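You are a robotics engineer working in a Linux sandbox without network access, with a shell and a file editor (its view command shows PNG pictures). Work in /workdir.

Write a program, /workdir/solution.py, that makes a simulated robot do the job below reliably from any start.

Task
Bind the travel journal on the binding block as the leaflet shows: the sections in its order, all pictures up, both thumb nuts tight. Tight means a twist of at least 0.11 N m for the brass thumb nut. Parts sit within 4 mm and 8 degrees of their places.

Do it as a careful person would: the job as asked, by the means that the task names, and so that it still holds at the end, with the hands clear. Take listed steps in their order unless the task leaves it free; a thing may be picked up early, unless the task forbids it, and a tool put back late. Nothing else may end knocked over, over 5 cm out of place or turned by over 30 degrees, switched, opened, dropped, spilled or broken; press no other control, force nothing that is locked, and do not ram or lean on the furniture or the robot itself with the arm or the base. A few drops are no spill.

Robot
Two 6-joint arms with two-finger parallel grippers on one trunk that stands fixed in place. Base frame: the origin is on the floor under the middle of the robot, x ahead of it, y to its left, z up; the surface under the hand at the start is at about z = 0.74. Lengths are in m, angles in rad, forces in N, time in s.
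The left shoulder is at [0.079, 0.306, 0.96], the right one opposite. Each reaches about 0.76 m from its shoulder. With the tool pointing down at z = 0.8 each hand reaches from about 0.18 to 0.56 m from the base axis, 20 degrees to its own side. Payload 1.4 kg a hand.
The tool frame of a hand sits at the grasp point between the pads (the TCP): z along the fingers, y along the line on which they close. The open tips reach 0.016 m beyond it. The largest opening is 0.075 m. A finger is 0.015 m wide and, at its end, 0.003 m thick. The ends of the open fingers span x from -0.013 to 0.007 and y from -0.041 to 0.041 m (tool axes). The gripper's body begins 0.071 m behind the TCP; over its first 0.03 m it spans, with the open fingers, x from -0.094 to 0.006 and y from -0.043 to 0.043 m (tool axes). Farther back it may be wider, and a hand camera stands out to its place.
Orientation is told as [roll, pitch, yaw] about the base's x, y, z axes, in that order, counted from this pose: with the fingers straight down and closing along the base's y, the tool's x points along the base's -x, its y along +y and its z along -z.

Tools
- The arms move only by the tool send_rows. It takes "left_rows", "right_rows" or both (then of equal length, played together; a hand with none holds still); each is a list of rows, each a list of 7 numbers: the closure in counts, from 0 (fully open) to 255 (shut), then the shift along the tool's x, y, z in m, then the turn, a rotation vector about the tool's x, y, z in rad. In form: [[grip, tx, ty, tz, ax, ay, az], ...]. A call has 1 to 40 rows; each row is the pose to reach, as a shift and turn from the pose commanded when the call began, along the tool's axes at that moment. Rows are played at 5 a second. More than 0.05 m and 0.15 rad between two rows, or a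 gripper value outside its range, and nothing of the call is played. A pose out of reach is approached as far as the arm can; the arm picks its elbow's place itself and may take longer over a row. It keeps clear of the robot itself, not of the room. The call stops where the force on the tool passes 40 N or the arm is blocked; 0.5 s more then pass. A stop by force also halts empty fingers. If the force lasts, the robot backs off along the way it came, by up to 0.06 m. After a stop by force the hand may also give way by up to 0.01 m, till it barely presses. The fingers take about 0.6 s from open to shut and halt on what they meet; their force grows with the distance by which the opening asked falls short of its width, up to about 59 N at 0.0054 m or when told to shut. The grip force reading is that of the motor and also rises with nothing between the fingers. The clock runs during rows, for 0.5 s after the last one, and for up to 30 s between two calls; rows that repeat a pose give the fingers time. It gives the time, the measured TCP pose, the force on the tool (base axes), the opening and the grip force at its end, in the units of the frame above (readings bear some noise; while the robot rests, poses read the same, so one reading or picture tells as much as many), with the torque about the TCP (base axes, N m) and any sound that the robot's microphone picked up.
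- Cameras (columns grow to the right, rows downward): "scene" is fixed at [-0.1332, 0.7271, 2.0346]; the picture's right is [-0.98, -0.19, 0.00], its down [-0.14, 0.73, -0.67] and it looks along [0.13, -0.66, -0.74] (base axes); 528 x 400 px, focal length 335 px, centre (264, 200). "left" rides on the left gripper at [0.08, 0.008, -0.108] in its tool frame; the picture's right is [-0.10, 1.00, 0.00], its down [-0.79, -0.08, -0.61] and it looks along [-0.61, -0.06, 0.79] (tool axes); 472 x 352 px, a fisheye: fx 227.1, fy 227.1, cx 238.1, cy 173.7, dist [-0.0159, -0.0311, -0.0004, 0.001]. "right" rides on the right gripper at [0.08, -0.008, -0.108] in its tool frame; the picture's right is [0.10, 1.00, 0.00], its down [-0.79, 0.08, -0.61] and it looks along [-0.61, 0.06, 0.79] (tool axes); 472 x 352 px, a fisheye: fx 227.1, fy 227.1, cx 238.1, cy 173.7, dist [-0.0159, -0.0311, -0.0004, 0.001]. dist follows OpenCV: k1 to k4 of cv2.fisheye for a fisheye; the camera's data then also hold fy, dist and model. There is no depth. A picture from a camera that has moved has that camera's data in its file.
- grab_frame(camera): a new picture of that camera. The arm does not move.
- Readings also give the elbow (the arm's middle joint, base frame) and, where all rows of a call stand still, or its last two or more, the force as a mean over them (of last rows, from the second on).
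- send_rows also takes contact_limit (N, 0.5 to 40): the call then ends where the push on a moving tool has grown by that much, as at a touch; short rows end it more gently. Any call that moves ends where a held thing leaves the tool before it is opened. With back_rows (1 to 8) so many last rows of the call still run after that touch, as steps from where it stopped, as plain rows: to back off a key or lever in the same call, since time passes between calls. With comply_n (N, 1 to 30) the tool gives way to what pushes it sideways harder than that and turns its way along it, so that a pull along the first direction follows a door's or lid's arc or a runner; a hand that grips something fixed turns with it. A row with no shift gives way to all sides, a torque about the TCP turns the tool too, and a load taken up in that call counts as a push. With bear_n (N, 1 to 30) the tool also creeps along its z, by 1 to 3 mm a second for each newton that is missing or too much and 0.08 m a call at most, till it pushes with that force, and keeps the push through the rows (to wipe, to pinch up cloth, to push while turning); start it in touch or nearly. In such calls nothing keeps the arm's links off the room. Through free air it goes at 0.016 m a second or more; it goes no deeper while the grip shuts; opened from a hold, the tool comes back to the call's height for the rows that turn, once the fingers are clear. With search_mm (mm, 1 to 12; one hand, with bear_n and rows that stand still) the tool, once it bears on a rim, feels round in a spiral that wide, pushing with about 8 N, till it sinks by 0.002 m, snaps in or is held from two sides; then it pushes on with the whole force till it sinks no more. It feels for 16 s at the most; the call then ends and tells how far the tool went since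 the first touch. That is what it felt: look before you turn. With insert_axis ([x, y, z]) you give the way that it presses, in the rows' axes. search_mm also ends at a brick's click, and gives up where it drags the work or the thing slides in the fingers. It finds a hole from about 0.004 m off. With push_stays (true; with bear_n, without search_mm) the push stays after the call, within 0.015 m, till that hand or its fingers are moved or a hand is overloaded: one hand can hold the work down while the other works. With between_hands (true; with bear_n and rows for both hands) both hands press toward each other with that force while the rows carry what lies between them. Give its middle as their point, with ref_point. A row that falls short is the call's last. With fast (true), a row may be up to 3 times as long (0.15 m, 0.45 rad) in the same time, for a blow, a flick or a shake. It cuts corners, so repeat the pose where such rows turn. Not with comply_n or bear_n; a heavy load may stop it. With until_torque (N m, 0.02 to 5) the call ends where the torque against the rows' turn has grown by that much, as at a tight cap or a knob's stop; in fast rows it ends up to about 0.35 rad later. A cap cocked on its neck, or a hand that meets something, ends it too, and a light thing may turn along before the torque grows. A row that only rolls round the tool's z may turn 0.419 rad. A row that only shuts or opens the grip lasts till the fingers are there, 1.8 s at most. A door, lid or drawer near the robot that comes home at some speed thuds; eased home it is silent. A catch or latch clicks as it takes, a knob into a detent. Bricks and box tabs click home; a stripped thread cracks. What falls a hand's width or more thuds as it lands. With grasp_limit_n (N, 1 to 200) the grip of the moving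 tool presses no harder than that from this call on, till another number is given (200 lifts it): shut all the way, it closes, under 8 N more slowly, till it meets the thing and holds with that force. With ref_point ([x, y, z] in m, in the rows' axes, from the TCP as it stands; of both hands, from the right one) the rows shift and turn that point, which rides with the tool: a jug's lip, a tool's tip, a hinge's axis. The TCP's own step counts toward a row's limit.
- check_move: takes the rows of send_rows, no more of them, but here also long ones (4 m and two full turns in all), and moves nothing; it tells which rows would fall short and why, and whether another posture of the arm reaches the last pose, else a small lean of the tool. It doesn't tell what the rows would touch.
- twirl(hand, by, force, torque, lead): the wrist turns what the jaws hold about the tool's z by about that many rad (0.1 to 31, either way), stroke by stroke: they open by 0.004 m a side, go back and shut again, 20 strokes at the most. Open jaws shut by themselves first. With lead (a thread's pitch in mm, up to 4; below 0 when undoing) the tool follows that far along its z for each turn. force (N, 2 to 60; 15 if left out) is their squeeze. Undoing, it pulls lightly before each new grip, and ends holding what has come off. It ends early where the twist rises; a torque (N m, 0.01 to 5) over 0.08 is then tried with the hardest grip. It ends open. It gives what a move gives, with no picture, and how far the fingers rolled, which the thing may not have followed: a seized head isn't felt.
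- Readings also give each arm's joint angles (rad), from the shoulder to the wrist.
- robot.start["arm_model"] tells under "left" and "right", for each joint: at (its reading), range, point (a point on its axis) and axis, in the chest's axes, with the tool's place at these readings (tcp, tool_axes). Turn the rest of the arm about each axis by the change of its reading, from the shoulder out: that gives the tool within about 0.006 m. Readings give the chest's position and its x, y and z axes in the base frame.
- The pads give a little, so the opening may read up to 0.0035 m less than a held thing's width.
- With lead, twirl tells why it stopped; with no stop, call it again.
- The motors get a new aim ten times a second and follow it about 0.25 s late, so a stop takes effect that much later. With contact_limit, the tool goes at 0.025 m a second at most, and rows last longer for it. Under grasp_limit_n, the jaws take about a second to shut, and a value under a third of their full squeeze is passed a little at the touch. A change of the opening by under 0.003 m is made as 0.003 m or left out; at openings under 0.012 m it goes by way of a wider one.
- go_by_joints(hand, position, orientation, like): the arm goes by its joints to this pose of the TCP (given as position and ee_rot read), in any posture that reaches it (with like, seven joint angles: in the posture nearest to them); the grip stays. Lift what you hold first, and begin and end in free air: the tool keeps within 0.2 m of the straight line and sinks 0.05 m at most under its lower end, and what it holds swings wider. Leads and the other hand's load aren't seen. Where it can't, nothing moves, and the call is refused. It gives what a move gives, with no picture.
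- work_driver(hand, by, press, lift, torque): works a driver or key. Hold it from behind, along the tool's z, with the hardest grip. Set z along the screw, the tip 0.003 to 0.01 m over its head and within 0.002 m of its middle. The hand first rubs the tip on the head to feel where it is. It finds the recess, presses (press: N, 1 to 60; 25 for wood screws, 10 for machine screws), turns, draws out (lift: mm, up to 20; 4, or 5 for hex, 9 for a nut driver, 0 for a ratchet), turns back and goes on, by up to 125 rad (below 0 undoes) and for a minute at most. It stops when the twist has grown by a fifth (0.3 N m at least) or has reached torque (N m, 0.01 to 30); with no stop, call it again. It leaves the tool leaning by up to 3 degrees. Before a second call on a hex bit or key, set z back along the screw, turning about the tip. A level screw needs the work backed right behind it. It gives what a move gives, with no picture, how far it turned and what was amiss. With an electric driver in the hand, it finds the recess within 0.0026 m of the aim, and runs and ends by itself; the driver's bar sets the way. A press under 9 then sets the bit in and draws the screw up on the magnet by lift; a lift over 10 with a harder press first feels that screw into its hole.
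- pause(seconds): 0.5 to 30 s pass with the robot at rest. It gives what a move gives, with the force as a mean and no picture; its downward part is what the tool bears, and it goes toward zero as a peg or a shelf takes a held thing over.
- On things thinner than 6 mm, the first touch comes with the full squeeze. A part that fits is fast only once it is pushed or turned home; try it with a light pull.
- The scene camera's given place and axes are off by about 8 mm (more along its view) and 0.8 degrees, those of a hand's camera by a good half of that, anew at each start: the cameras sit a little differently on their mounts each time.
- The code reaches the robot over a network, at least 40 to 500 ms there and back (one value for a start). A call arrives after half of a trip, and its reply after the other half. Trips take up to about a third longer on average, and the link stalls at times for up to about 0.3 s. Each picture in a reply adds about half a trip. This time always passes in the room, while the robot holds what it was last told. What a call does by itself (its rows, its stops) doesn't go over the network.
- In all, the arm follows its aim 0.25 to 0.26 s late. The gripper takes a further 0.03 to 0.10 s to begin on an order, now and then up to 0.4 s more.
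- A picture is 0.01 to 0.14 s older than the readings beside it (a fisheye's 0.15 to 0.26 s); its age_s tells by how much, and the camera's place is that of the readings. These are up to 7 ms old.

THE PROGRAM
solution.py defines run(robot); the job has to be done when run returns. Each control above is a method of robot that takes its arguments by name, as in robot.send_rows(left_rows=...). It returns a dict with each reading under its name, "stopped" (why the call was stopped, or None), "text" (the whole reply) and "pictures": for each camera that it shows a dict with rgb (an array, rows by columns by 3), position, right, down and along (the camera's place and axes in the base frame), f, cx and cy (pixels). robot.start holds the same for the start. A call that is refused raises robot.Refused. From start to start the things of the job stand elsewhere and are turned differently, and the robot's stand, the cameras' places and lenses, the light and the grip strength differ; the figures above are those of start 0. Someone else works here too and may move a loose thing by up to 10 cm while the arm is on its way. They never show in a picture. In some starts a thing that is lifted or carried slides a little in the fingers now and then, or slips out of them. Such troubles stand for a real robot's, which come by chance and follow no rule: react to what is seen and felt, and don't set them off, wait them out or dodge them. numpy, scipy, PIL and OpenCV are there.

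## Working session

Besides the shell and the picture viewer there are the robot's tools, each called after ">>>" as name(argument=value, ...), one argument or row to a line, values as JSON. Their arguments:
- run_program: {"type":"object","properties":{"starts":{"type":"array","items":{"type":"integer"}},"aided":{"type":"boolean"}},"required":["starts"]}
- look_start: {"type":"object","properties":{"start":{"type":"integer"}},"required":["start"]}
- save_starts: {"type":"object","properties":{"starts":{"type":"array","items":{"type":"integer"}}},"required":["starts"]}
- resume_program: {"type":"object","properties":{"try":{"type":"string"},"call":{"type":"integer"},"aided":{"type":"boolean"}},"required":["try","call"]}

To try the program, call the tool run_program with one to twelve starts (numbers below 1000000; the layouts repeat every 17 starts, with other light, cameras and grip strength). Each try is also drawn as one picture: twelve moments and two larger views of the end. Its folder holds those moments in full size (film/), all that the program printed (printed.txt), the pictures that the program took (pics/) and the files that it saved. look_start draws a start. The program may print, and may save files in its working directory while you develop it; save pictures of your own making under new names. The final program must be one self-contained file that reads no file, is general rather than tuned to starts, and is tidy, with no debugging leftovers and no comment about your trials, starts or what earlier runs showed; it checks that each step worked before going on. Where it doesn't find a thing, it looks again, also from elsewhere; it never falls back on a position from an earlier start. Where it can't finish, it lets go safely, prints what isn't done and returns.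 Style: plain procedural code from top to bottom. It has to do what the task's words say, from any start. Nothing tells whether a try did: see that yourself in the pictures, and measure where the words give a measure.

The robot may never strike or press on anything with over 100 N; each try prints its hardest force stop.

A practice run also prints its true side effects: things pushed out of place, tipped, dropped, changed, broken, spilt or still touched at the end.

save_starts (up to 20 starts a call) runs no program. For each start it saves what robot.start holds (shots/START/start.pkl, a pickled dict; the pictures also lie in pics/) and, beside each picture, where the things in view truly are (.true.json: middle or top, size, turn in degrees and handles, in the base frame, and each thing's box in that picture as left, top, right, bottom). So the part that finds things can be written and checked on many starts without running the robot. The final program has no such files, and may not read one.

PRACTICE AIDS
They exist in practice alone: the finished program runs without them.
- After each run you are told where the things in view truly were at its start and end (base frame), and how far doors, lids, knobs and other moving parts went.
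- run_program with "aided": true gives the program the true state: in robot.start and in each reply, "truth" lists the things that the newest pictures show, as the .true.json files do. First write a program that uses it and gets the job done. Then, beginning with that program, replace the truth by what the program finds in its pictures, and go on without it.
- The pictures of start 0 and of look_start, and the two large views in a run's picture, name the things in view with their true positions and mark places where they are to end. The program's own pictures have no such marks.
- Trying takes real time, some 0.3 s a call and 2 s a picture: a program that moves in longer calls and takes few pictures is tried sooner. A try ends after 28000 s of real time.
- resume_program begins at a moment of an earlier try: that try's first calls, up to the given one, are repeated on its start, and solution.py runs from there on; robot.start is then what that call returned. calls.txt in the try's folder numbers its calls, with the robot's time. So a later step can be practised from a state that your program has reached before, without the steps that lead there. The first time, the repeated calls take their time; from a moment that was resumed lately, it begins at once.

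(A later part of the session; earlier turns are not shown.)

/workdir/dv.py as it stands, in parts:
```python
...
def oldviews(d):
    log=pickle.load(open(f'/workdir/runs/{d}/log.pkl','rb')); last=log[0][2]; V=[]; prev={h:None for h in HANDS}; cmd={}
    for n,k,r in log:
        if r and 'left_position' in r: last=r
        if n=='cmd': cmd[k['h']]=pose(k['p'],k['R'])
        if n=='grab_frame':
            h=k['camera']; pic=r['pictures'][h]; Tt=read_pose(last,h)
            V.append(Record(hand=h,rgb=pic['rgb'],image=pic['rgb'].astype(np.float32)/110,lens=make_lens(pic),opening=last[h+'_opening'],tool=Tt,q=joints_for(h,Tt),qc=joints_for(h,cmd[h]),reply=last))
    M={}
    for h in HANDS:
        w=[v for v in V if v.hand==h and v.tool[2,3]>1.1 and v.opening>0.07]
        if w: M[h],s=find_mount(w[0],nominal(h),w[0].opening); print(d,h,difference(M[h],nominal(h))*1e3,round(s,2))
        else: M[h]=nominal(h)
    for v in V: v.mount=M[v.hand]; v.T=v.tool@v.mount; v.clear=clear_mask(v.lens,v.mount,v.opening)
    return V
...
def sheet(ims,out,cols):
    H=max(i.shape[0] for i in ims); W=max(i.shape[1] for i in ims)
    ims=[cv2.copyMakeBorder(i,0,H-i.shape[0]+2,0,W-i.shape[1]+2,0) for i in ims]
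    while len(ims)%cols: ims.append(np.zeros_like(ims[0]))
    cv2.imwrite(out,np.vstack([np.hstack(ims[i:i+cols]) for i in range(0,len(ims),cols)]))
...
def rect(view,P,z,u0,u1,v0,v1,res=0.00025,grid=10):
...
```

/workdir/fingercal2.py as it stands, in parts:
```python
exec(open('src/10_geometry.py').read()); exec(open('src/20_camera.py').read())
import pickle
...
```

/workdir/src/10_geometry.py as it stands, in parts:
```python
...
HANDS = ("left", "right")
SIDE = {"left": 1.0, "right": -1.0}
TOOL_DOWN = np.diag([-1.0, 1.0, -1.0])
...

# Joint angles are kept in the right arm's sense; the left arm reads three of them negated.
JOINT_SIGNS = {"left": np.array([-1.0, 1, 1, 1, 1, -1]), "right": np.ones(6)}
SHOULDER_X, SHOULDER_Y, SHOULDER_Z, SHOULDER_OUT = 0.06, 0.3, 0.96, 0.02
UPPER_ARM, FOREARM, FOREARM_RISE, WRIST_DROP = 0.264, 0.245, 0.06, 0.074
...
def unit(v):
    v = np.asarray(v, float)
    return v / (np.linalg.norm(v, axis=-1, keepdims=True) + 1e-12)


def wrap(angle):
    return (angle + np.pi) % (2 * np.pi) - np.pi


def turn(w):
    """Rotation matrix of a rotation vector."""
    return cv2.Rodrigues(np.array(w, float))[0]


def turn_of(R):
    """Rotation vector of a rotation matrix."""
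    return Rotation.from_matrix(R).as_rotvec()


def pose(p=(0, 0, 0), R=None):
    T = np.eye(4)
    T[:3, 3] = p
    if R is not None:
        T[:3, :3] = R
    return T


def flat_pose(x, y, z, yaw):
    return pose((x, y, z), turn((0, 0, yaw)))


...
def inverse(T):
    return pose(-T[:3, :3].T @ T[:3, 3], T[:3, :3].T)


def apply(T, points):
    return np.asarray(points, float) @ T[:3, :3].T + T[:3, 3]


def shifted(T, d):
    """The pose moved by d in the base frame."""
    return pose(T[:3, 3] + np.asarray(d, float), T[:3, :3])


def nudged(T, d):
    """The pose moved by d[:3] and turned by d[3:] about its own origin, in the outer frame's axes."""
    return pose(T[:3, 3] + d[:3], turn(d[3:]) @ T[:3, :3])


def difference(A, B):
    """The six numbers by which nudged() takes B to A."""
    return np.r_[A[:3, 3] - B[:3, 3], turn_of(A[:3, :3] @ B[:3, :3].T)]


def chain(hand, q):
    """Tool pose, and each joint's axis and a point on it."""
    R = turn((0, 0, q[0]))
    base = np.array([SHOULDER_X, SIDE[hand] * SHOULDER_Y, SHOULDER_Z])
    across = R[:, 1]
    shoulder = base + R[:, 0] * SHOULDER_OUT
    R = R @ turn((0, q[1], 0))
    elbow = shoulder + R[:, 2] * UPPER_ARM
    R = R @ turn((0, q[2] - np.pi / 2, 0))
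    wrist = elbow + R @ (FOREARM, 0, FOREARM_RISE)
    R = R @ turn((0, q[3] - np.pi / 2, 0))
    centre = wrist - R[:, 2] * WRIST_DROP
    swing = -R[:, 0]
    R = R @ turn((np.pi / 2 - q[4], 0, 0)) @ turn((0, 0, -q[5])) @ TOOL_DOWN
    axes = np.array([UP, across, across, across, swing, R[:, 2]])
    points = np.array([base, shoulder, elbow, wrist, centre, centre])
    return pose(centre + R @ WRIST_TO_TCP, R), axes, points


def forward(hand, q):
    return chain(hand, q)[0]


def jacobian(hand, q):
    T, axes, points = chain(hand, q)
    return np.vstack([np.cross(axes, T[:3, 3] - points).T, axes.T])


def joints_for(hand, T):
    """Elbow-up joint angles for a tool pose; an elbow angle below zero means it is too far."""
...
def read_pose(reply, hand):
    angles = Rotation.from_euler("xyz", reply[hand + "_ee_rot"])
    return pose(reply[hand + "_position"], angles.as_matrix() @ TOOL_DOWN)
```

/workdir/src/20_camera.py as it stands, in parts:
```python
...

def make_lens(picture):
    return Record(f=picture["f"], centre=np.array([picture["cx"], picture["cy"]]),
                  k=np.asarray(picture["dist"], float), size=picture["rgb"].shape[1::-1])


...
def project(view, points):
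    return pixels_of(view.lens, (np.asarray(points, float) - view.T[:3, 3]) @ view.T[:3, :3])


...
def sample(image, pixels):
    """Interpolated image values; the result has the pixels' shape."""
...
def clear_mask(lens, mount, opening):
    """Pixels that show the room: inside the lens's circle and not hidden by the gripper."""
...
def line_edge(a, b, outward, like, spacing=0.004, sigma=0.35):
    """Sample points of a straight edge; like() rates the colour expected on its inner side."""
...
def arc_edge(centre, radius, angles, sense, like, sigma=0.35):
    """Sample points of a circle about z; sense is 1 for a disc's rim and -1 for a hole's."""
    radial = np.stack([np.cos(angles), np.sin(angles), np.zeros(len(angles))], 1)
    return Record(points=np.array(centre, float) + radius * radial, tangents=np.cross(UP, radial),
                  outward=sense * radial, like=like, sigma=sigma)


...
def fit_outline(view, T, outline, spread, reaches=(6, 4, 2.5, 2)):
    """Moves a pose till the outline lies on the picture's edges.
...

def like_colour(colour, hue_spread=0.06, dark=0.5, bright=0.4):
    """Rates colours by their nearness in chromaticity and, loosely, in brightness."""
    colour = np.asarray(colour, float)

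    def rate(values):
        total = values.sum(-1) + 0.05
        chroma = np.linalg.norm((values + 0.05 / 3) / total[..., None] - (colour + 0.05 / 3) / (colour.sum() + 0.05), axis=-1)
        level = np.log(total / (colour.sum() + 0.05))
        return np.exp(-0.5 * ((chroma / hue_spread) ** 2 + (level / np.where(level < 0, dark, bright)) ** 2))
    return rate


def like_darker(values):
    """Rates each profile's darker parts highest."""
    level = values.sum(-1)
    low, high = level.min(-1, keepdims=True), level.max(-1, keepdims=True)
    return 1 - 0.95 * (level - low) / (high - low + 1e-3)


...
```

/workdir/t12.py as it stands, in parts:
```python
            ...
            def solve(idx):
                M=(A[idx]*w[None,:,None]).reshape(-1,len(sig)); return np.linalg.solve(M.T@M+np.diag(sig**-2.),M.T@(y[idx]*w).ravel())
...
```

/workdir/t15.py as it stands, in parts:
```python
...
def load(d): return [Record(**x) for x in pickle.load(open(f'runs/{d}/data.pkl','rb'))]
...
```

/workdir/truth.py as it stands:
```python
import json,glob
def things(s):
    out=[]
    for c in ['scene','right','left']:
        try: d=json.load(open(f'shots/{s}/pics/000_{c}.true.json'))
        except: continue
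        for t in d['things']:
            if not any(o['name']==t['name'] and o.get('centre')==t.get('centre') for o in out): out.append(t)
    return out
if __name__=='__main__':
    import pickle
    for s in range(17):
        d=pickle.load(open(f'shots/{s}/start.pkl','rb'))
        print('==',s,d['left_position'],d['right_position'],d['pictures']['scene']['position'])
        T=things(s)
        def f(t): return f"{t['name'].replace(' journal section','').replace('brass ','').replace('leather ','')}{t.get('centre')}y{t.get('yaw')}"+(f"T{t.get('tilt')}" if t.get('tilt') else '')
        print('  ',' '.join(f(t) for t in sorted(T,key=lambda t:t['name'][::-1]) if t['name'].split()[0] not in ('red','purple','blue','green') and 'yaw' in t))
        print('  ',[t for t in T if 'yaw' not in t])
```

```bash
cd /workdir; python3 - <<'E'
s=open('src/10_geometry.py').read()
s=s.replace('''# Joint angles are kept in the right arm's sense; the left arm reads three of them negated.
JOINT_SIGNS = {"left": np.array([-1.0, 1, 1, 1, 1, -1]), "right": np.ones(6)}
''','''# Both arms' joint angles are kept in the right arm's sense.
JOINT_LOW = np.array([-1.2, -1.4, 0.55, -1.49, 0.2, -2.02])
JOINT_HIGH = np.array([1.2, 2.0, 2.9, 1.49, 2.94, 2.02])
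''')
s=s.replace('''def chain(hand, q):''','''def between(A, B, share):
    return nudged(A, share * difference(B, A))


def distance(A, B):
    """Level distance between two poses."""
    return np.linalg.norm(A[:2, 3] - B[:2, 3])


def chain(hand, q):''')
open('src/10_geometry.py','w').write(s)
E
cat > src/30_arms.py <<'E'


# ---------------------------------------------------------------- moving the soft arms

FULL_OPENING = 0.075
GEAR_PLAY = 1e-3 * np.array([3.5, 0, 0, 3, 1, 2])
WORK_POSTURE = np.array([0.0, 0.6, 1.55, 1.0, np.pi / 2, 0.0])


def new_arm(hand, start):
    tool = read_pose(start, hand)
    picture = start["pictures"][hand]
    camera = pose(picture["position"], np.array([picture["right"], picture["down"], picture["along"]]).T)
    mount = inverse(tool) @ camera
    mount[:3, :3] = turn(turn_of(mount[:3, :3]))
    return Record(hand=hand, q=joints_for(hand, tool), play=np.zeros(6), command=tool, sense=np.zeros(6),
                  gap=FULL_OPENING, opening=FULL_OPENING, held=None, mount=mount, lens=make_lens(picture),
                  offsets=np.zeros(6), shift=np.zeros(3), wrist=np.eye(4))


def tool_at(arm, q):
    """Where the fingers truly are when the joints read q."""
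    return shifted(forward(arm.hand, q + arm.offsets), arm.shift) @ arm.wrist


def tool_of(arm):
    return tool_at(arm, arm.q + arm.play)


def joints_at(arm, T):
    return joints_for(arm.hand, shifted(T @ inverse(arm.wrist), -arm.shift)) - arm.offsets


def joint_room(q):
    """How far the joint nearest to its limit is from it."""
    return min((q - JOINT_LOW).min(), (JOINT_HIGH - q).min())


def friction(hand, q):
    """How far each joint sags past its command, and how far it trails it."""
    wrist = chain(hand, q)[2][4]
    out = np.hypot(wrist[0] - SHOULDER_X, wrist[1] - SIDE[hand] * SHOULDER_Y) - 0.4
    return (1e-3 * np.array([0, 3 + 12 * out, 2.5, 0, 0, 0]),
            1e-3 * np.array([5.8, 22.5 + 62 * out, 12.5, 9, 10, 8.5]))


def take_up_play(arm, q):
    arm.play = np.clip(arm.play - (q - arm.q), -GEAR_PLAY, GEAR_PLAY)
    arm.q = q


def take_readings(job, reply):
    for hand, arm in job.arms.items():
        take_up_play(arm, joints_for(hand, read_pose(reply, hand)))
        arm.opening = reply[hand + "_opening"]


def pin_command(job, arm):
    """Commands the pose that the arm has, so that the commanded pose is known again."""
    arm.command = forward(arm.hand, np.clip(arm.q - friction(arm.hand, arm.q)[0], JOINT_LOW - 0.03, JOINT_HIGH + 0.03))
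    angles = Rotation.from_matrix(arm.command[:3, :3] @ TOOL_DOWN).as_euler("xyz")
    try:
        take_readings(job, job.robot.go_by_joints(hand=arm.hand, position=arm.command[:3, 3].tolist(),
                                                  orientation=angles.tolist()))
    except job.robot.Refused:
        take_readings(job, job.robot.pause(seconds=0.5))
    arm.sense = np.zeros(6)


def send(job, arm, commands, **options):
    """Plays commanded poses, one a row. Returns why the robot stopped, or None."""
    poses = [arm.command]
    for T in commands:
        step = difference(T, poses[-1])
        count = int(max(np.linalg.norm(step[:3]) / 0.048, np.linalg.norm(step[3:]) / 0.145)) + 1
        poses += [between(poses[-1], T, k / count) for k in range(1, count + 1)]
    grip = float(np.clip(255 * (1 - arm.gap / FULL_OPENING), 0, 255))
    poses = poses[1:]
    while poses:
        rows = []
        for T in poses[:40]:
            relative = inverse(arm.command) @ T
            rows.append([grip] + relative[:3, 3].tolist() + turn_of(relative[:3, :3]).tolist())
            if np.linalg.norm(rows[-1][4:]) > 2.8:
                break
        reply = job.robot.send_rows(**{arm.hand + "_rows": rows}, **options)
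        arm.command, poses = poses[len(rows) - 1], poses[len(rows):]
        take_readings(job, reply)
        if reply["stopped"]:
            pin_command(job, arm)
            return reply["stopped"]
    return None


def follow(job, arm, path, rest=2, **options):
    """Leads the arm along joint angles, commanding each joint ahead by its friction."""
    level, sense = arm.q + arm.play, np.zeros(6)
    levels, senses = [level], [sense]
    for q in path:
        moving = np.abs(q - level) > 0.002
        sense = np.where(moving, np.sign(q - level), sense)
        level = np.where(moving | (sense * (q - level) > 0), q, level)
        levels.append(level)
        senses.append(sense)
    commands = []
    for level, sense, coming in zip(levels, senses, senses[1:] + senses[-1:]):
        sag, band = friction(arm.hand, level)
        lead = np.where(coming != sense, 0.7 * coming, sense)
        motor = level + np.where(lead == 0, -arm.play, lead * (band + GEAR_PLAY))
        commands.append(forward(arm.hand, np.clip(motor - sag, JOINT_LOW - (0, 0, 0.1, 0.04, 0.04, 0.035), JOINT_HIGH + 0.035)))
    for level in levels[1:len(levels) // 2]:
        take_up_play(arm, level)
    arm.sense = senses[-1]
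    stopped = send(job, arm, commands + commands[-1:] * rest, **options)
    if stopped:
        raise RuntimeError("the %s arm was stopped: %s" % (arm.hand, stopped))


def eased(length, limit):
    """Shares of a way, one a row, that start and end gently; length and limit are in the same unit."""
    count = int(np.ceil(length / limit))
    steps = np.minimum(np.minimum(np.arange(1, count + 3), np.arange(count + 2, 0, -1)) ** 1.5 / 5, 1)
    return np.cumsum(steps) / steps.sum()


def straight_path(arm, start, goal, speed):
    step = difference(goal, start)
    length = max(np.linalg.norm(step[:3]), 0.2 * np.linalg.norm(step[3:]), 1e-6)
    return [joints_at(arm, between(start, goal, share)) for share in eased(length, speed / 5)]


def move(job, arm, *goals, speed=0.05, rest=2):
    """Moves the fingers in straight lines through the poses."""
    path, start = [], tool_of(arm)
    for goal in goals:
        path += straight_path(arm, start, goal, speed)
        start = goal
    if min(joint_room(q) for q in path) < min(-0.06, joint_room(arm.q) - 0.03):
        raise RuntimeError("a pose is out of the %s arm's reach" % arm.hand)
    follow(job, arm, path, rest)


def settle(job, arm, goal, point=(0, 0, 0.012), within=(0.0007, 0.001, 0.02, 0.012), tries=5):
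    """Corrects what friction left: within holds the level, height, tilt and turn errors allowed at a point of the tool."""
    allowed = np.array(within)[[0, 0, 1, 2, 2, 3]]
    goal = goal @ pose(point)
    for attempt in range(tries + 1):
        q = arm.q + arm.play
        now = tool_at(arm, q) @ pose(point)
        error = difference(goal, now) / allowed
        if attempt == tries or max(np.hypot(*error[:2]), np.abs(error[2:]).max()) < 1:
            return max(np.hypot(*error[:2]), np.abs(error[2:]).max())
        slopes = np.array([difference(tool_at(arm, q + 1e-4 * e) @ pose(point), now) / 1e-4 for e in np.eye(6)]).T
        slopes /= allowed[:, None]
        stiff = 1 / np.array([0.01, 0.012, 0.02, 0.02, 0.02, 0.03]) ** 2
        for _ in range(2):
            step = np.linalg.solve(slopes.T @ slopes + np.diag(stiff), slopes.T @ error)
            idle = np.linalg.norm(slopes * step, axis=0) < 0.4
            stiff = np.where(idle, 1e12, stiff)
        sag, band = friction(arm.hand, q)
        sense = np.where(idle, 0, np.sign(step))
        fresh = q + step - sag + sense * (band + GEAR_PLAY)
        further = joints_for(arm.hand, arm.command) + 0.9 * step
        motor = np.where(idle, arm.q - sag, np.where(sense == arm.sense, further, fresh))
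        arm.sense = sense
        command = forward(arm.hand, np.clip(motor, JOINT_LOW - (0, 0, 0.1, 0.04, 0.04, 0.035), JOINT_HIGH + 0.035))
        stopped = send(job, arm, [command] * 2)
        if stopped:
            raise RuntimeError("the %s arm was stopped: %s" % (arm.hand, stopped))


def set_grip(job, arm, gap, force=None, rows=2):
    """Opens or shuts the fingers to a gap while the joints stay where they are."""
    arm.gap, arm.sense = gap, np.zeros(6)
    still = forward(arm.hand, arm.q - friction(arm.hand, arm.q)[0])
    send(job, arm, [still] * rows, **({"grasp_limit_n": force} if force else {}))


def look(job, arm):
    rgb = job.robot.grab_frame(camera=arm.hand)["pictures"][arm.hand]["rgb"]
    q = arm.q + arm.play
    return Record(arm=arm, q=q, lens=arm.lens, T=tool_at(arm, q) @ arm.mount, image=rgb.astype(np.float32) / GREY,
                  clear=clear_mask(arm.lens, arm.mount, arm.opening))


# ---------------------------------------------------------------- learning where the hands truly are

# Per arm: six joint offsets, the fingers' error in the work posture, and a shift and turn of the hand.
ERROR_SPREAD = np.array([0.012, 0.01, 0.015, 0.035, 0.03, 0.045, 0.003, 0.003, 0.008] + [0.0015] * 3 + [0.006] * 3)
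POSE_NOISE = np.diag([0.0007] * 3 + [0.004] * 3) ** 2


def set_errors(arm, errors):
    arm.offsets = errors[:6]
    arm.shift = errors[6:9] + (forward(arm.hand, WORK_POSTURE) - forward(arm.hand, WORK_POSTURE + arm.offsets))[:3, 3]
    arm.wrist = pose(errors[9:12], turn(errors[12:]))


def note_sighting(job, view, fit, place):
    """Keeps a sighting of a thing that lies level; place is shared by all sightings of it at that spot."""
    weight = fit.info @ np.linalg.inv(3 * np.eye(6) + POSE_NOISE @ fit.info)
    job.sightings.append(Record(arm=view.arm, q=view.q, seen=inverse(view.T @ inverse(view.arm.mount)) @ fit.T,
                                weight=(weight + weight.T) / 2, place=place))


def calibrate(job, rounds=2):
    """Finds the arms' errors and the things' places that agree best with all sightings."""
    places = list({id(s.place): s.place for s in job.sightings}.values())
    column = {id(place): 30 + 3 * k for k, place in enumerate(places)}
    home = {hand: jacobian(hand, WORK_POSTURE)[:3] for hand in HANDS}
    prior = np.r_[np.tile(ERROR_SPREAD ** -2.0, 2), np.ones(3 * len(places))]
    for _ in range(rounds):
        normal, slope = np.diag(prior), -prior * np.r_[job.errors, np.zeros(3 * len(places))]
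        for s in job.sightings:
            _, axes, points = chain(s.arm.hand, s.q + s.arm.offsets)
            tool = tool_at(s.arm, s.q)
            thing, R = tool @ s.seen, tool[:3, :3]
            slopes = np.zeros((6, 18))
            slopes[:, :6] = np.vstack([np.cross(axes, thing[:3, 3] - s.arm.shift - points).T - home[s.arm.hand], axes.T])
            slopes[:3, 6:9], slopes[:3, 9:12] = np.eye(3), R
            slopes[:, 12:15] = np.vstack([np.cross(R.T, thing[:3, 3] - tool[:3, 3]).T, R])
            slopes[[0, 1, 5], [15, 16, 17]] = -1
            error = difference(s.place.T, thing)
            weight = s.weight / (1 + error @ s.weight @ error / 25)
            at = np.r_[15 * HANDS.index(s.arm.hand) + np.arange(15), column[id(s.place)] + np.arange(3)]
            normal[np.ix_(at, at)] += slopes.T @ weight @ slopes
            slope[at] += slopes.T @ weight @ error
        step = np.linalg.solve(normal, slope)
        job.errors = job.errors + step[:30]
        for k, hand in enumerate(HANDS):
            set_errors(job.arms[hand], job.errors[15 * k:15 * k + 15])
        for place in places:
            x, y, yaw = step[column[id(place)]:][:3]
            place.T = nudged(place.T, np.array([x, y, 0, 0, 0, yaw]))
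E
python3 - <<'E'
s=open('/workdir/src/20_camera.py').read()
s=s.replace('''def make_lens(picture):''','''GREY = 110.0


def make_lens(picture):''')
open('/workdir/src/20_camera.py','w').write(s)
E
cat > t19.py <<'E'
from dv import *
from truth import things
res=pickle.load(open('camtrue.pkl','rb')); ims=[]
for d,s in (('005_start6',6),('005_start1',1),('004_start0',0)):
    V=oldviews(d)
    for r in res[d]: V[r.i].T=r.cam
    for n in ('black back cover','brown front cover'):
        t=[t for t in things(s) if t['name']==n][0]; P=flat_pose(*t['centre'][:2],0,np.radians(t['yaw']))
        def q(r):
            v=V[r.i]; c=sample(v.clear,project(v,apply(P,[(u,w,.7575) for u in np.linspace(-.085,.085,9) for w in(-.028,0,.028)]))).mean()
            return (c>0.9)/np.linalg.norm(v.T[:3,3]-P[:3,3]-(0,0,.76))
        b=max(res[d],key=q); ims.append(rect(V[b.i],P,.7575,-.11,.11,-.055,.055))
sheet(ims,'v/a.png',2)
E
python3 t19.py
```

```text
005_start6 left [-1.04  2.08  4.24 -4.92  6.05 -4.16] 1.0
005_start6 right [ 2.72  2.   -8.28 -8.27  1.28  1.55] 0.99
005_start1 left [ 0.26  1.05 -1.24 -3.72 -6.23 -0.98] 0.99
005_start1 right [ 2.43 -1.52  2.65 -5.46 -7.71  0.86] 1.0
```

View /workdir/v/a.png

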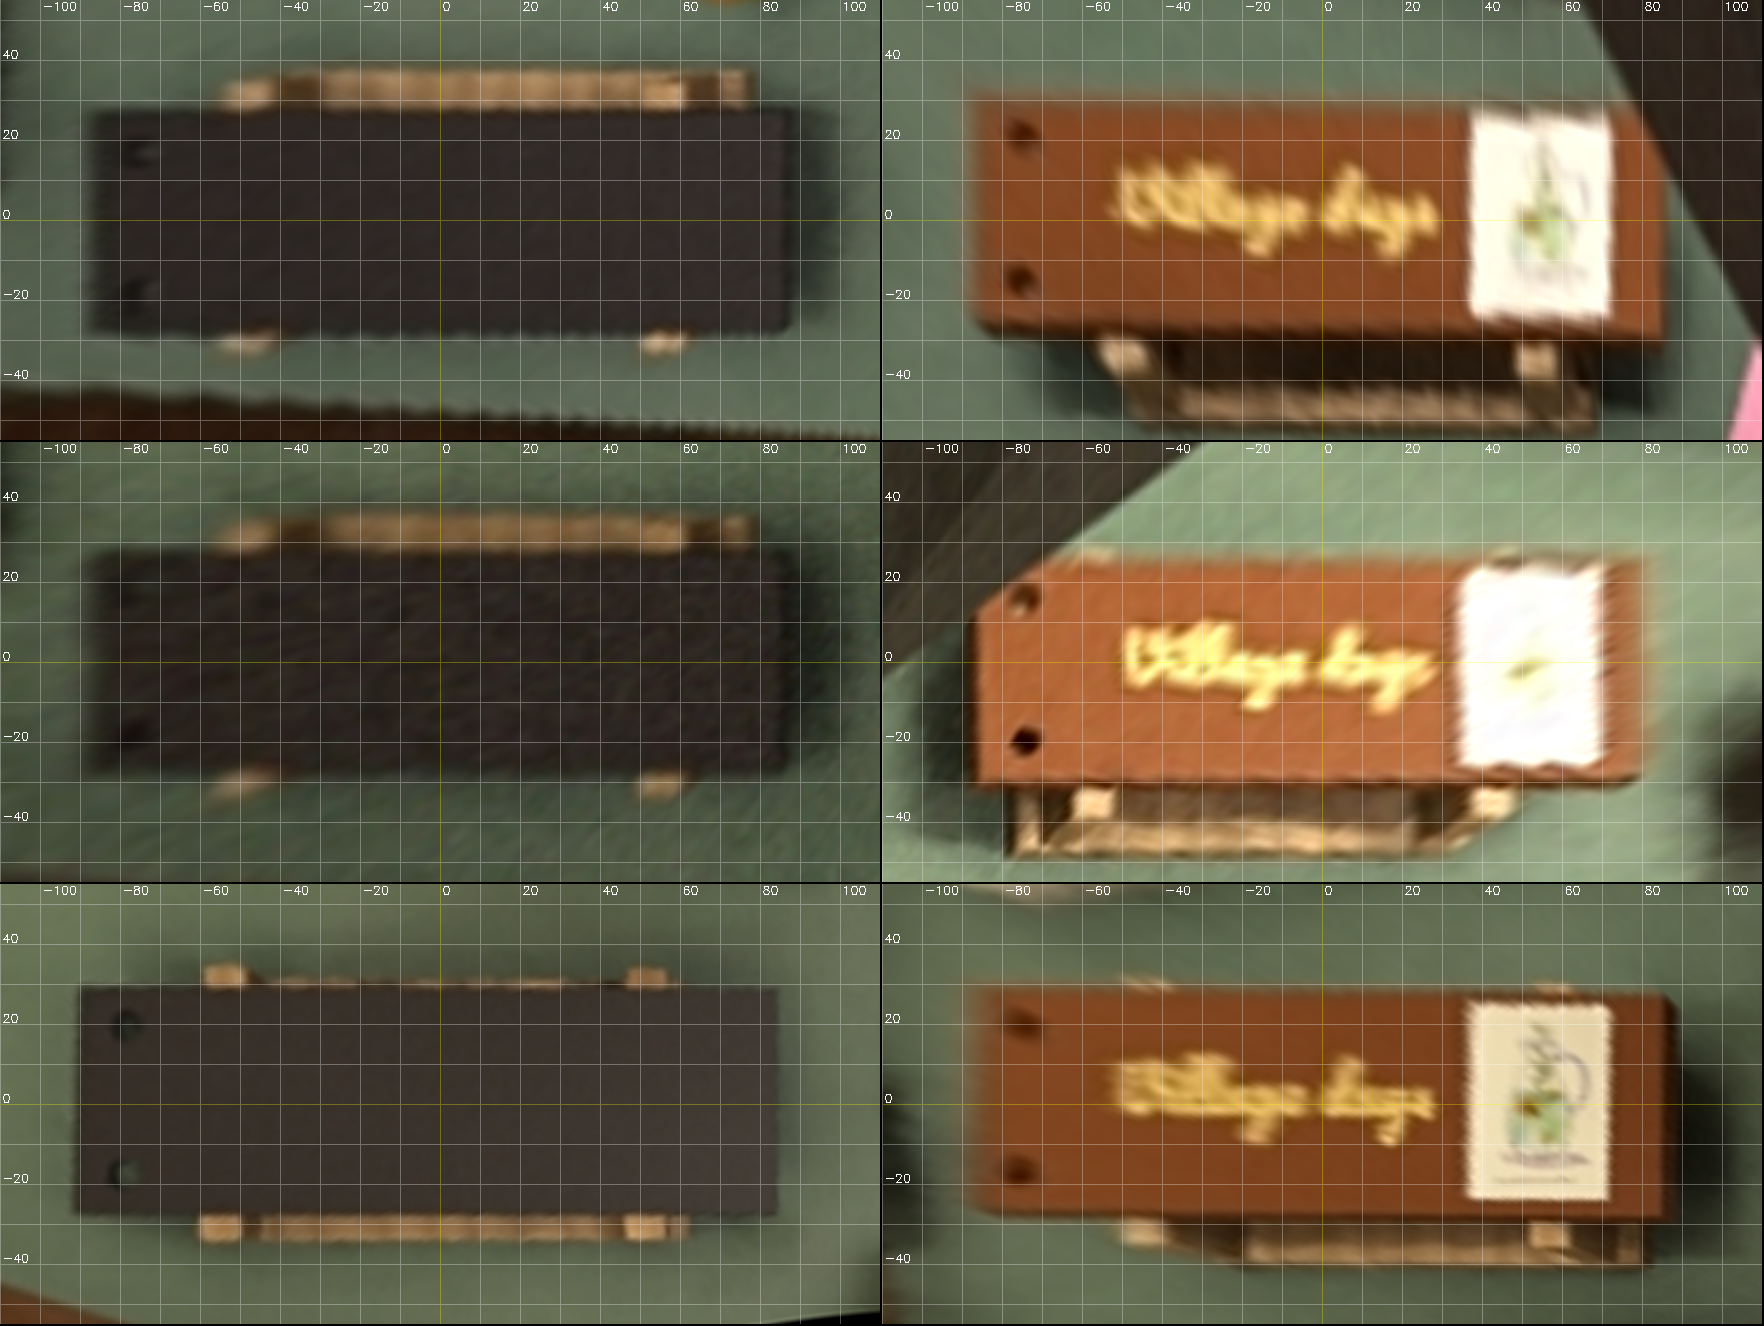

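```bash
cd /workdir; python3 - <<'E'
s=open('src/20_camera.py').read()
a=s.index('def like_colour'); b=s.index('def like_darker')
s=s[:a]+'''def like_paint(colour, dimmest=0.6, brightest=1.55, spread=0.09):
    """Rates colours by their nearness to a paint under dimmer or brighter light, which may burn it out."""
    gains = np.geomspace(dimmest, brightest, 2 + int(np.log(brightest / dimmest) / 0.12))
    shades = (np.minimum(gains[:, None] * colour, 255) / GREY).astype(np.float32)
    sizes = (shades ** 2).sum(1)
    scales = (spread * np.sqrt(sizes) + 0.04) ** -2

    def rate(values):
        misses = ((values ** 2).sum(-1)[..., None] - 2 * values @ shades.T + sizes) * scales
        return np.exp(-0.5 * misses.min(-1))
    return rate


'''+s[b:]
s+='''

# ---------------------------------------------------------------- searching a picture for a flat pattern

WORK_AREA = np.array([[0.12, -0.66], [0.86, 0.66]])


def patch(u0, u1, v0, v1, step=0.008):
    """Points spread over a rectangle."""
    u, v = np.meshgrid(*[np.linspace(a, b, 1 + int(round((b - a) / step))) for a, b in ((u0, u1), (v0, v1))])
    return np.stack([u.ravel(), v.ravel(), 0 * u.ravel()], 1)


def border(u0, u1, v0, v1, step=0.012):
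    return np.vstack([patch(u0, u1, v0, v0, step), patch(u0, u1, v1, v1, step),
                      patch(u0, u0, v0, v1, step), patch(u1, u1, v0, v1, step)])


def from_above(view, z, cell, area=WORK_AREA, farthest=0.5):
    """The picture laid out on the level plane at height z."""
    low = np.maximum(area[0], view.T[:2, 3] - farthest)
    high = np.maximum(np.minimum(area[1], view.T[:2, 3] + farthest), low + 4 * cell)
    x, y = np.meshgrid(np.arange(low[0], high[0], cell), np.arange(low[1], high[1], cell), indexing="ij")
    points = np.stack([x, y, np.full(x.shape, z)], -1)
    pixels = project(view, points)
    clear = (sample(view.clear, pixels) > 0.99) & (np.linalg.norm(points - view.T[:3, 3], axis=-1) < farthest)
    return Record(image=sample(view.image, pixels), clear=clear.astype(np.float32), points=points, cell=cell)


def match_pattern(plan, marks, yaws, count=2, stride=2):
    """The best flat poses of a pattern in a plan. Each mark is a colour rating, its points and its weight."""
    maps = [rate(plan.image) * plan.clear for rate, _, _ in marks]
    size = np.linalg.norm(marks[0][1], axis=1).max()
    box = 2 * int(size / plan.cell) + 1
    filled = cv2.boxFilter(maps[0], -1, (box, box), normalize=False, borderType=cv2.BORDER_CONSTANT) * plan.cell ** 2
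    spots = np.argwhere(filled[::stride, ::stride] > 0.25 * len(marks[0][1]) * 0.008 ** 2) * stride
    if not len(spots):
        return []
    pad = int(max(np.linalg.norm(points, axis=1).max() for _, points, _ in marks) / plan.cell) + 2
    width = plan.clear.shape[1] + 2 * pad
    clear, maps = np.pad(plan.clear, pad).ravel(), [np.pad(m, pad).ravel() for m in maps]
    origins = (spots + pad) @ (width, 1)
    scores = np.zeros((len(spots), len(yaws)))
    for k, yaw in enumerate(yaws):
        for values, (_, points, weight) in zip(maps, marks):
            at = origins[:, None] + np.round((points @ turn((0, 0, yaw)).T)[:, :2] / plan.cell).astype(int) @ (width, 1)
            seen = clear[at].mean(1)
            scores[:, k] += weight * values[at].mean(1) / np.maximum(seen, 0.65 if weight > 0 else 0.3)
    found = []
    for _ in range(count):
        spot, k = np.unravel_index(scores.argmax(), scores.shape)
        if scores[spot, k] > 0.3:
            found.append(flat_pose(*plan.points[tuple(spots[spot])], yaws[k]))
        near = np.linalg.norm(spots - spots[spot], axis=1) * plan.cell < 0.6 * size
        scores[np.ix_(near, np.abs(wrap(yaws - yaws[k])) < 0.7)] = 0
    return found
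'''
open('src/20_camera.py','w').write(s)
E
cat > src/40_models.py <<'E'


# ---------------------------------------------------------------- what the things look like

TABLE_Z, REST_Z, BLOCK_Z = 0.74, 0.754, 0.77
SECTION_PAINTS = {"purple": (131, 83, 156), "yellow": (255, 208, 38), "teal": (52, 172, 160), "red": (228, 56, 42),
                  "green": (92, 155, 55), "pink": (280, 172, 186), "blue": (66, 98, 175), "orange": (285, 140, 50)}
PAINTS = dict(SECTION_PAINTS, back=(64, 54, 50), front=(152, 80, 41))
LIKE = {name: like_paint(np.array(colour), spread=0.08) for name, colour in PAINTS.items()}
LIKE_WOOD = like_paint(np.array((225, 172, 113)), 0.62, 1.4, 0.07)
LIKE_PAPER = like_paint(np.array((250, 236, 205)), 0.7, 1.4, 0.12)

# A plate is a section or a cover. Its frame lies in the middle of its top, x from the holes to the free end.
PLATE_HALF = np.array([0.085, 0.028])
HOLES = np.array([(-0.073, 0.018, 0), (-0.073, -0.018, 0)])
PICTURES = dict({name: (-0.022, 0.0785, -0.02, 0.02) for name in SECTION_PAINTS}, front=(0.0375, 0.0715, -0.024, 0.024))


def thickness(name):
    return 0.004 if name in SECTION_PAINTS else 0.0035


def box_edges(u0, u1, v0, v1, z, sense, like, sigma=0.35, trim=0.002):
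    """The four sides of a level rectangle; sense is 1 where like() rates its inside and -1 its outside."""
    return [line_edge((u0 + trim, v0, z), (u1 - trim, v0, z), (0, -sense, 0), like, sigma=sigma),
            line_edge((u0 + trim, v1, z), (u1 - trim, v1, z), (0, sense, 0), like, sigma=sigma),
            line_edge((u0, v0 + trim, z), (u0, v1 - trim, z), (-sense, 0, 0), like, sigma=sigma),
            line_edge((u1, v0 + trim, z), (u1, v1 - trim, z), (sense, 0, 0), like, sigma=sigma)]


def plate_outline(name, holes=True):
    like, (length, width) = LIKE[name], PLATE_HALF

    def outline(eye):
        edges = box_edges(-length, length, -width, width, 0, 1, like)
        for edge in edges:
            facing = (eye - edge.points[0]) @ edge.outward[0] / max(eye[2], 0.01)
            if facing > 0:
                edge.sigma = 0.35 + min(1.5 * facing, 1.0)
                if name == "back":
                    edge.points[:, 2] = -thickness(name)
                elif name != "front":
                    edge.points[edge.points[:, 0] < -0.05, 2] = -thickness(name)
        if holes:
            edges += [arc_edge(hole, 0.0035, np.arange(8) * np.pi / 4, -1, like_brighter if name == "back" else like, 0.5)
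                      for hole in HOLES]
        if name in PICTURES:
            edges += box_edges(*PICTURES[name], 0, -1, like)
        return edges
    return outline


def plate_marks(name):
    points = patch(-0.081, 0.081, -0.024, 0.024)
    marks = [(LIKE[name], border(-0.092, 0.092, -0.036, 0.036), -0.7)]
    if name in PICTURES:
        u0, u1, _, v1 = PICTURES[name]
        printed = (points[:, 0] > u0 - 0.002) & (points[:, 0] < u1 + 0.002) & (np.abs(points[:, 1]) < v1 + 0.002)
        marks.append((LIKE[name], points[printed][::2], -0.4))
        points = points[~printed]
    return [(LIKE[name], points, 1.0)] + marks


# The block's frame is that of a plate's underside when the plate lies in its place.
BLOCK_HALF, BLOCK_BASE = np.array([0.102, 0.05]), -0.012
POCKET = pose((-0.073, 0, -0.004))
POCKET_HALF = np.array([0.0097, 0.0277])
STRIP = (-0.096, 0.096, -0.0485, -0.0335)
SWATCHES = np.array([(-0.0805 + 0.024 * k, -0.041, BLOCK_BASE) for k in range(8)])


def block_outline(bare):
    def outline(eye):
        length, width = BLOCK_HALF
        edges = box_edges(-length, length, -width, width, BLOCK_BASE, 1, LIKE_WOOD)[1:]
        edges = [e for e in edges if (eye - e.points[0]) @ e.outward[0] < 0.004]
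        for centre in SWATCHES:
            u, v = centre[:2]
            edges += box_edges(u - 0.0075, u + 0.0075, v - 0.006, v + 0.006, BLOCK_BASE, -1, LIKE_PAPER, 0.5, 0.0015)
        if bare:
            (u, _, _), (du, dv) = POCKET[:3, 3], POCKET_HALF
            edges += [e for e in box_edges(u - du, u + du, -dv, dv, 0, -1, like_brighter, 0.3)
                      if (eye - e.points[0]) @ e.outward[0] > 0.004]
        return edges
    return outline


def block_marks():
    digits = SWATCHES - (0.012, 0, 0)
    return [(LIKE_WOOD, patch(-0.096, 0.096, -0.022, 0.044, 0.011), 1.0), (LIKE_WOOD, SWATCHES, -0.3),
            (LIKE_PAPER, np.vstack([digits + (0, v, 0) for v in (-0.004, 0.004)]), 0.4),
            (LIKE_WOOD, border(-0.115, 0.115, -0.063, 0.063), -0.8)]


def outline_of(name):
    return block_outline(True) if name == "block" else plate_outline(name)


def spot_flat(view, name, z, spread):
    """Looks all over a picture for the block or a plate that lies at about this height."""
    plan = from_above(view, z + (BLOCK_BASE / 2 if name == "block" else 0), 0.0025)
    best = None
    for T in match_pattern(plan, block_marks() if name == "block" else plate_marks(name), np.arange(48) * np.pi / 24):
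        T[2, 3] = z
        fit = fit_outline(view, T, outline_of(name), spread, (10, 7, 5, 3, 2, 2))
        if fit.support > 0.6 and fit.seen > 0.55 and (best is None or fit.count > best.count):
            best = fit
    return best
E
cat >> dv.py <<'E'
NAMES={'black':'back','brown':'front','binding':'block'}
def truth_poses(T):
    out={}
    for t in T:
        if 'yaw' not in t: continue
        n=t['name'].split()[0]; n=NAMES.get(n,n)
        if 'section' in t['name'] or 'cover' in t['name']: out[n]=flat_pose(*t['centre'][:2],t['centre'][2]+0.002,np.radians(t['yaw']))
        elif n=='block': out[n]=flat_pose(*t['centre'][:2],0.77,np.radians(t['yaw']))
    return out
def quiet(f,*a):
    import io,contextlib
    with contextlib.redirect_stdout(io.StringIO()): return f(*a)
E
cat > t20.py <<'E'
from dv import *
from truth import things
import time
for s in map(int,sys.argv[1:]):
    V=[v for v in quiet(oldviews,f'006_start{s}') if v.tool[2,3]<1.1]; T=truth_poses(things(s)); t0=time.time(); out={}
    for n in T:
        r=''
        for v in V:
            f=spot_flat(v,n,T[n][2,3],[.01,.01,.01,.05,.05,.1])
            if f is None: r+='.'
            else:
                d=difference(f.T,T[n]); r+='X' if np.linalg.norm(d[:2])>0.04 else 'F' if abs(d[5])>0.3 else str(min(9,int(f.support*10)))
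        out[n]=r
    print(s,round(time.time()-t0),' '.join(f'{n[:3]}:{r}' for n,r in sorted(out.items())))
E
python3 t20.py 0 1 2 3 & python3 t20.py 4 5 6 7 8; wait
```

```text
0 19 bac:999.F.9... blo:.8898.899X blu:.........6 fro:..776..77. gre:.......888 ora:989...6X.X pin:..F99..... pur:..8.9..7.. red:..8.9..... tea:.......... yel:..9....9.8
1 19 bac:F....F9... blo:.89..779.9 blu:.....8.9.9 fro:..787..886 gre:.7...999.9 ora:99...XX7.. pin:..789...6. pur:989.9.78.. red:..9.9..7.. tea:.......889 yel:.....99...
2 18 bac:799..8.9.. blo:.8897.68.8 blu:........98 fro:..78...77. gre:.....7.9.9 ora:999.9XXX.. pin:...88..... pur:..9.9..7.. red:..889..... tea:........66 yel:.....98...
3 18 bac:.88..89... blo:..8.7.89.9 blu:.......9.9 fro:..67...78. gre:.....8.9.9 ora:99...XX... pin:..799..... pur:899.9.88.. red:..9.9..6.. tea:.........8 yel:.....9....
4 18 bac:..8..89... blo:..8...89.9 blu:.......8.9 fro:...7...777 gre:.......8.9 ora:..9..XX... pin:..67...87. pur:699.9789.8 red:..998.88.7 tea:.........8 yel:.....9....
5 15 bac:.....79... blo:688..689.. blu:..8..9.9.9 fro:X78.7.77.. gre:.8...99... ora:99....8... pin:..9.9..6.. pur:99....88.. red:979.9..8.. tea:.....8.8.9 yel:.9...9....
6 16 bac:.8...X9... blo:.78..987.8 blu:.....8.9.9 fro:..88..7786 gre:.....989.. ora:99...XX... pin:..789..... pur:999.9.89.. red:.79.9..77. tea:.......9.9 yel:.....99...
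7 16 bac:..9.F688.. blo:..897..8.6 blu:.......6.9 fro:..7.X...7. gre:.....789.9 ora:989.9XXX.X pin:.......... pur:.99.9..7.. red:..799..... tea:.........8 yel:..8..899..
8 17 bac:.98...99.. blo:..8...88.8 blu:.........9 fro:..6....77. gre:.......9.9 ora:.99.9X.X.. pin:..669..... pur:.89.9..888 red:..889..... tea:.........6 yel:..........
```

```bash
cd /workdir; ls; wc -l src/*.py
```

```text
__pycache__
camtrue.pkl
crop.py
dev.py
dv.py
fingercal.py
fingercal2.py
fingerdata.pkl
kin.py
mont.py
obs.pkl
pics
rect.pkl
runs
shots
solution.py
src
start0
t1.py
t10.py
t11.py
t12.py
t13.py
t14.py
t15.py
t16.py
t17.py
t18.py
t19.py
t2.py
t20.py
t3.py
t4.py
t5.py
t6.py
t7.py
t8.py
t9.py
truth.py
v
vis.py
  139 src/10_geometry.py
  281 src/20_camera.py
  234 src/30_arms.py
  108 src/40_models.py
  762 total
```

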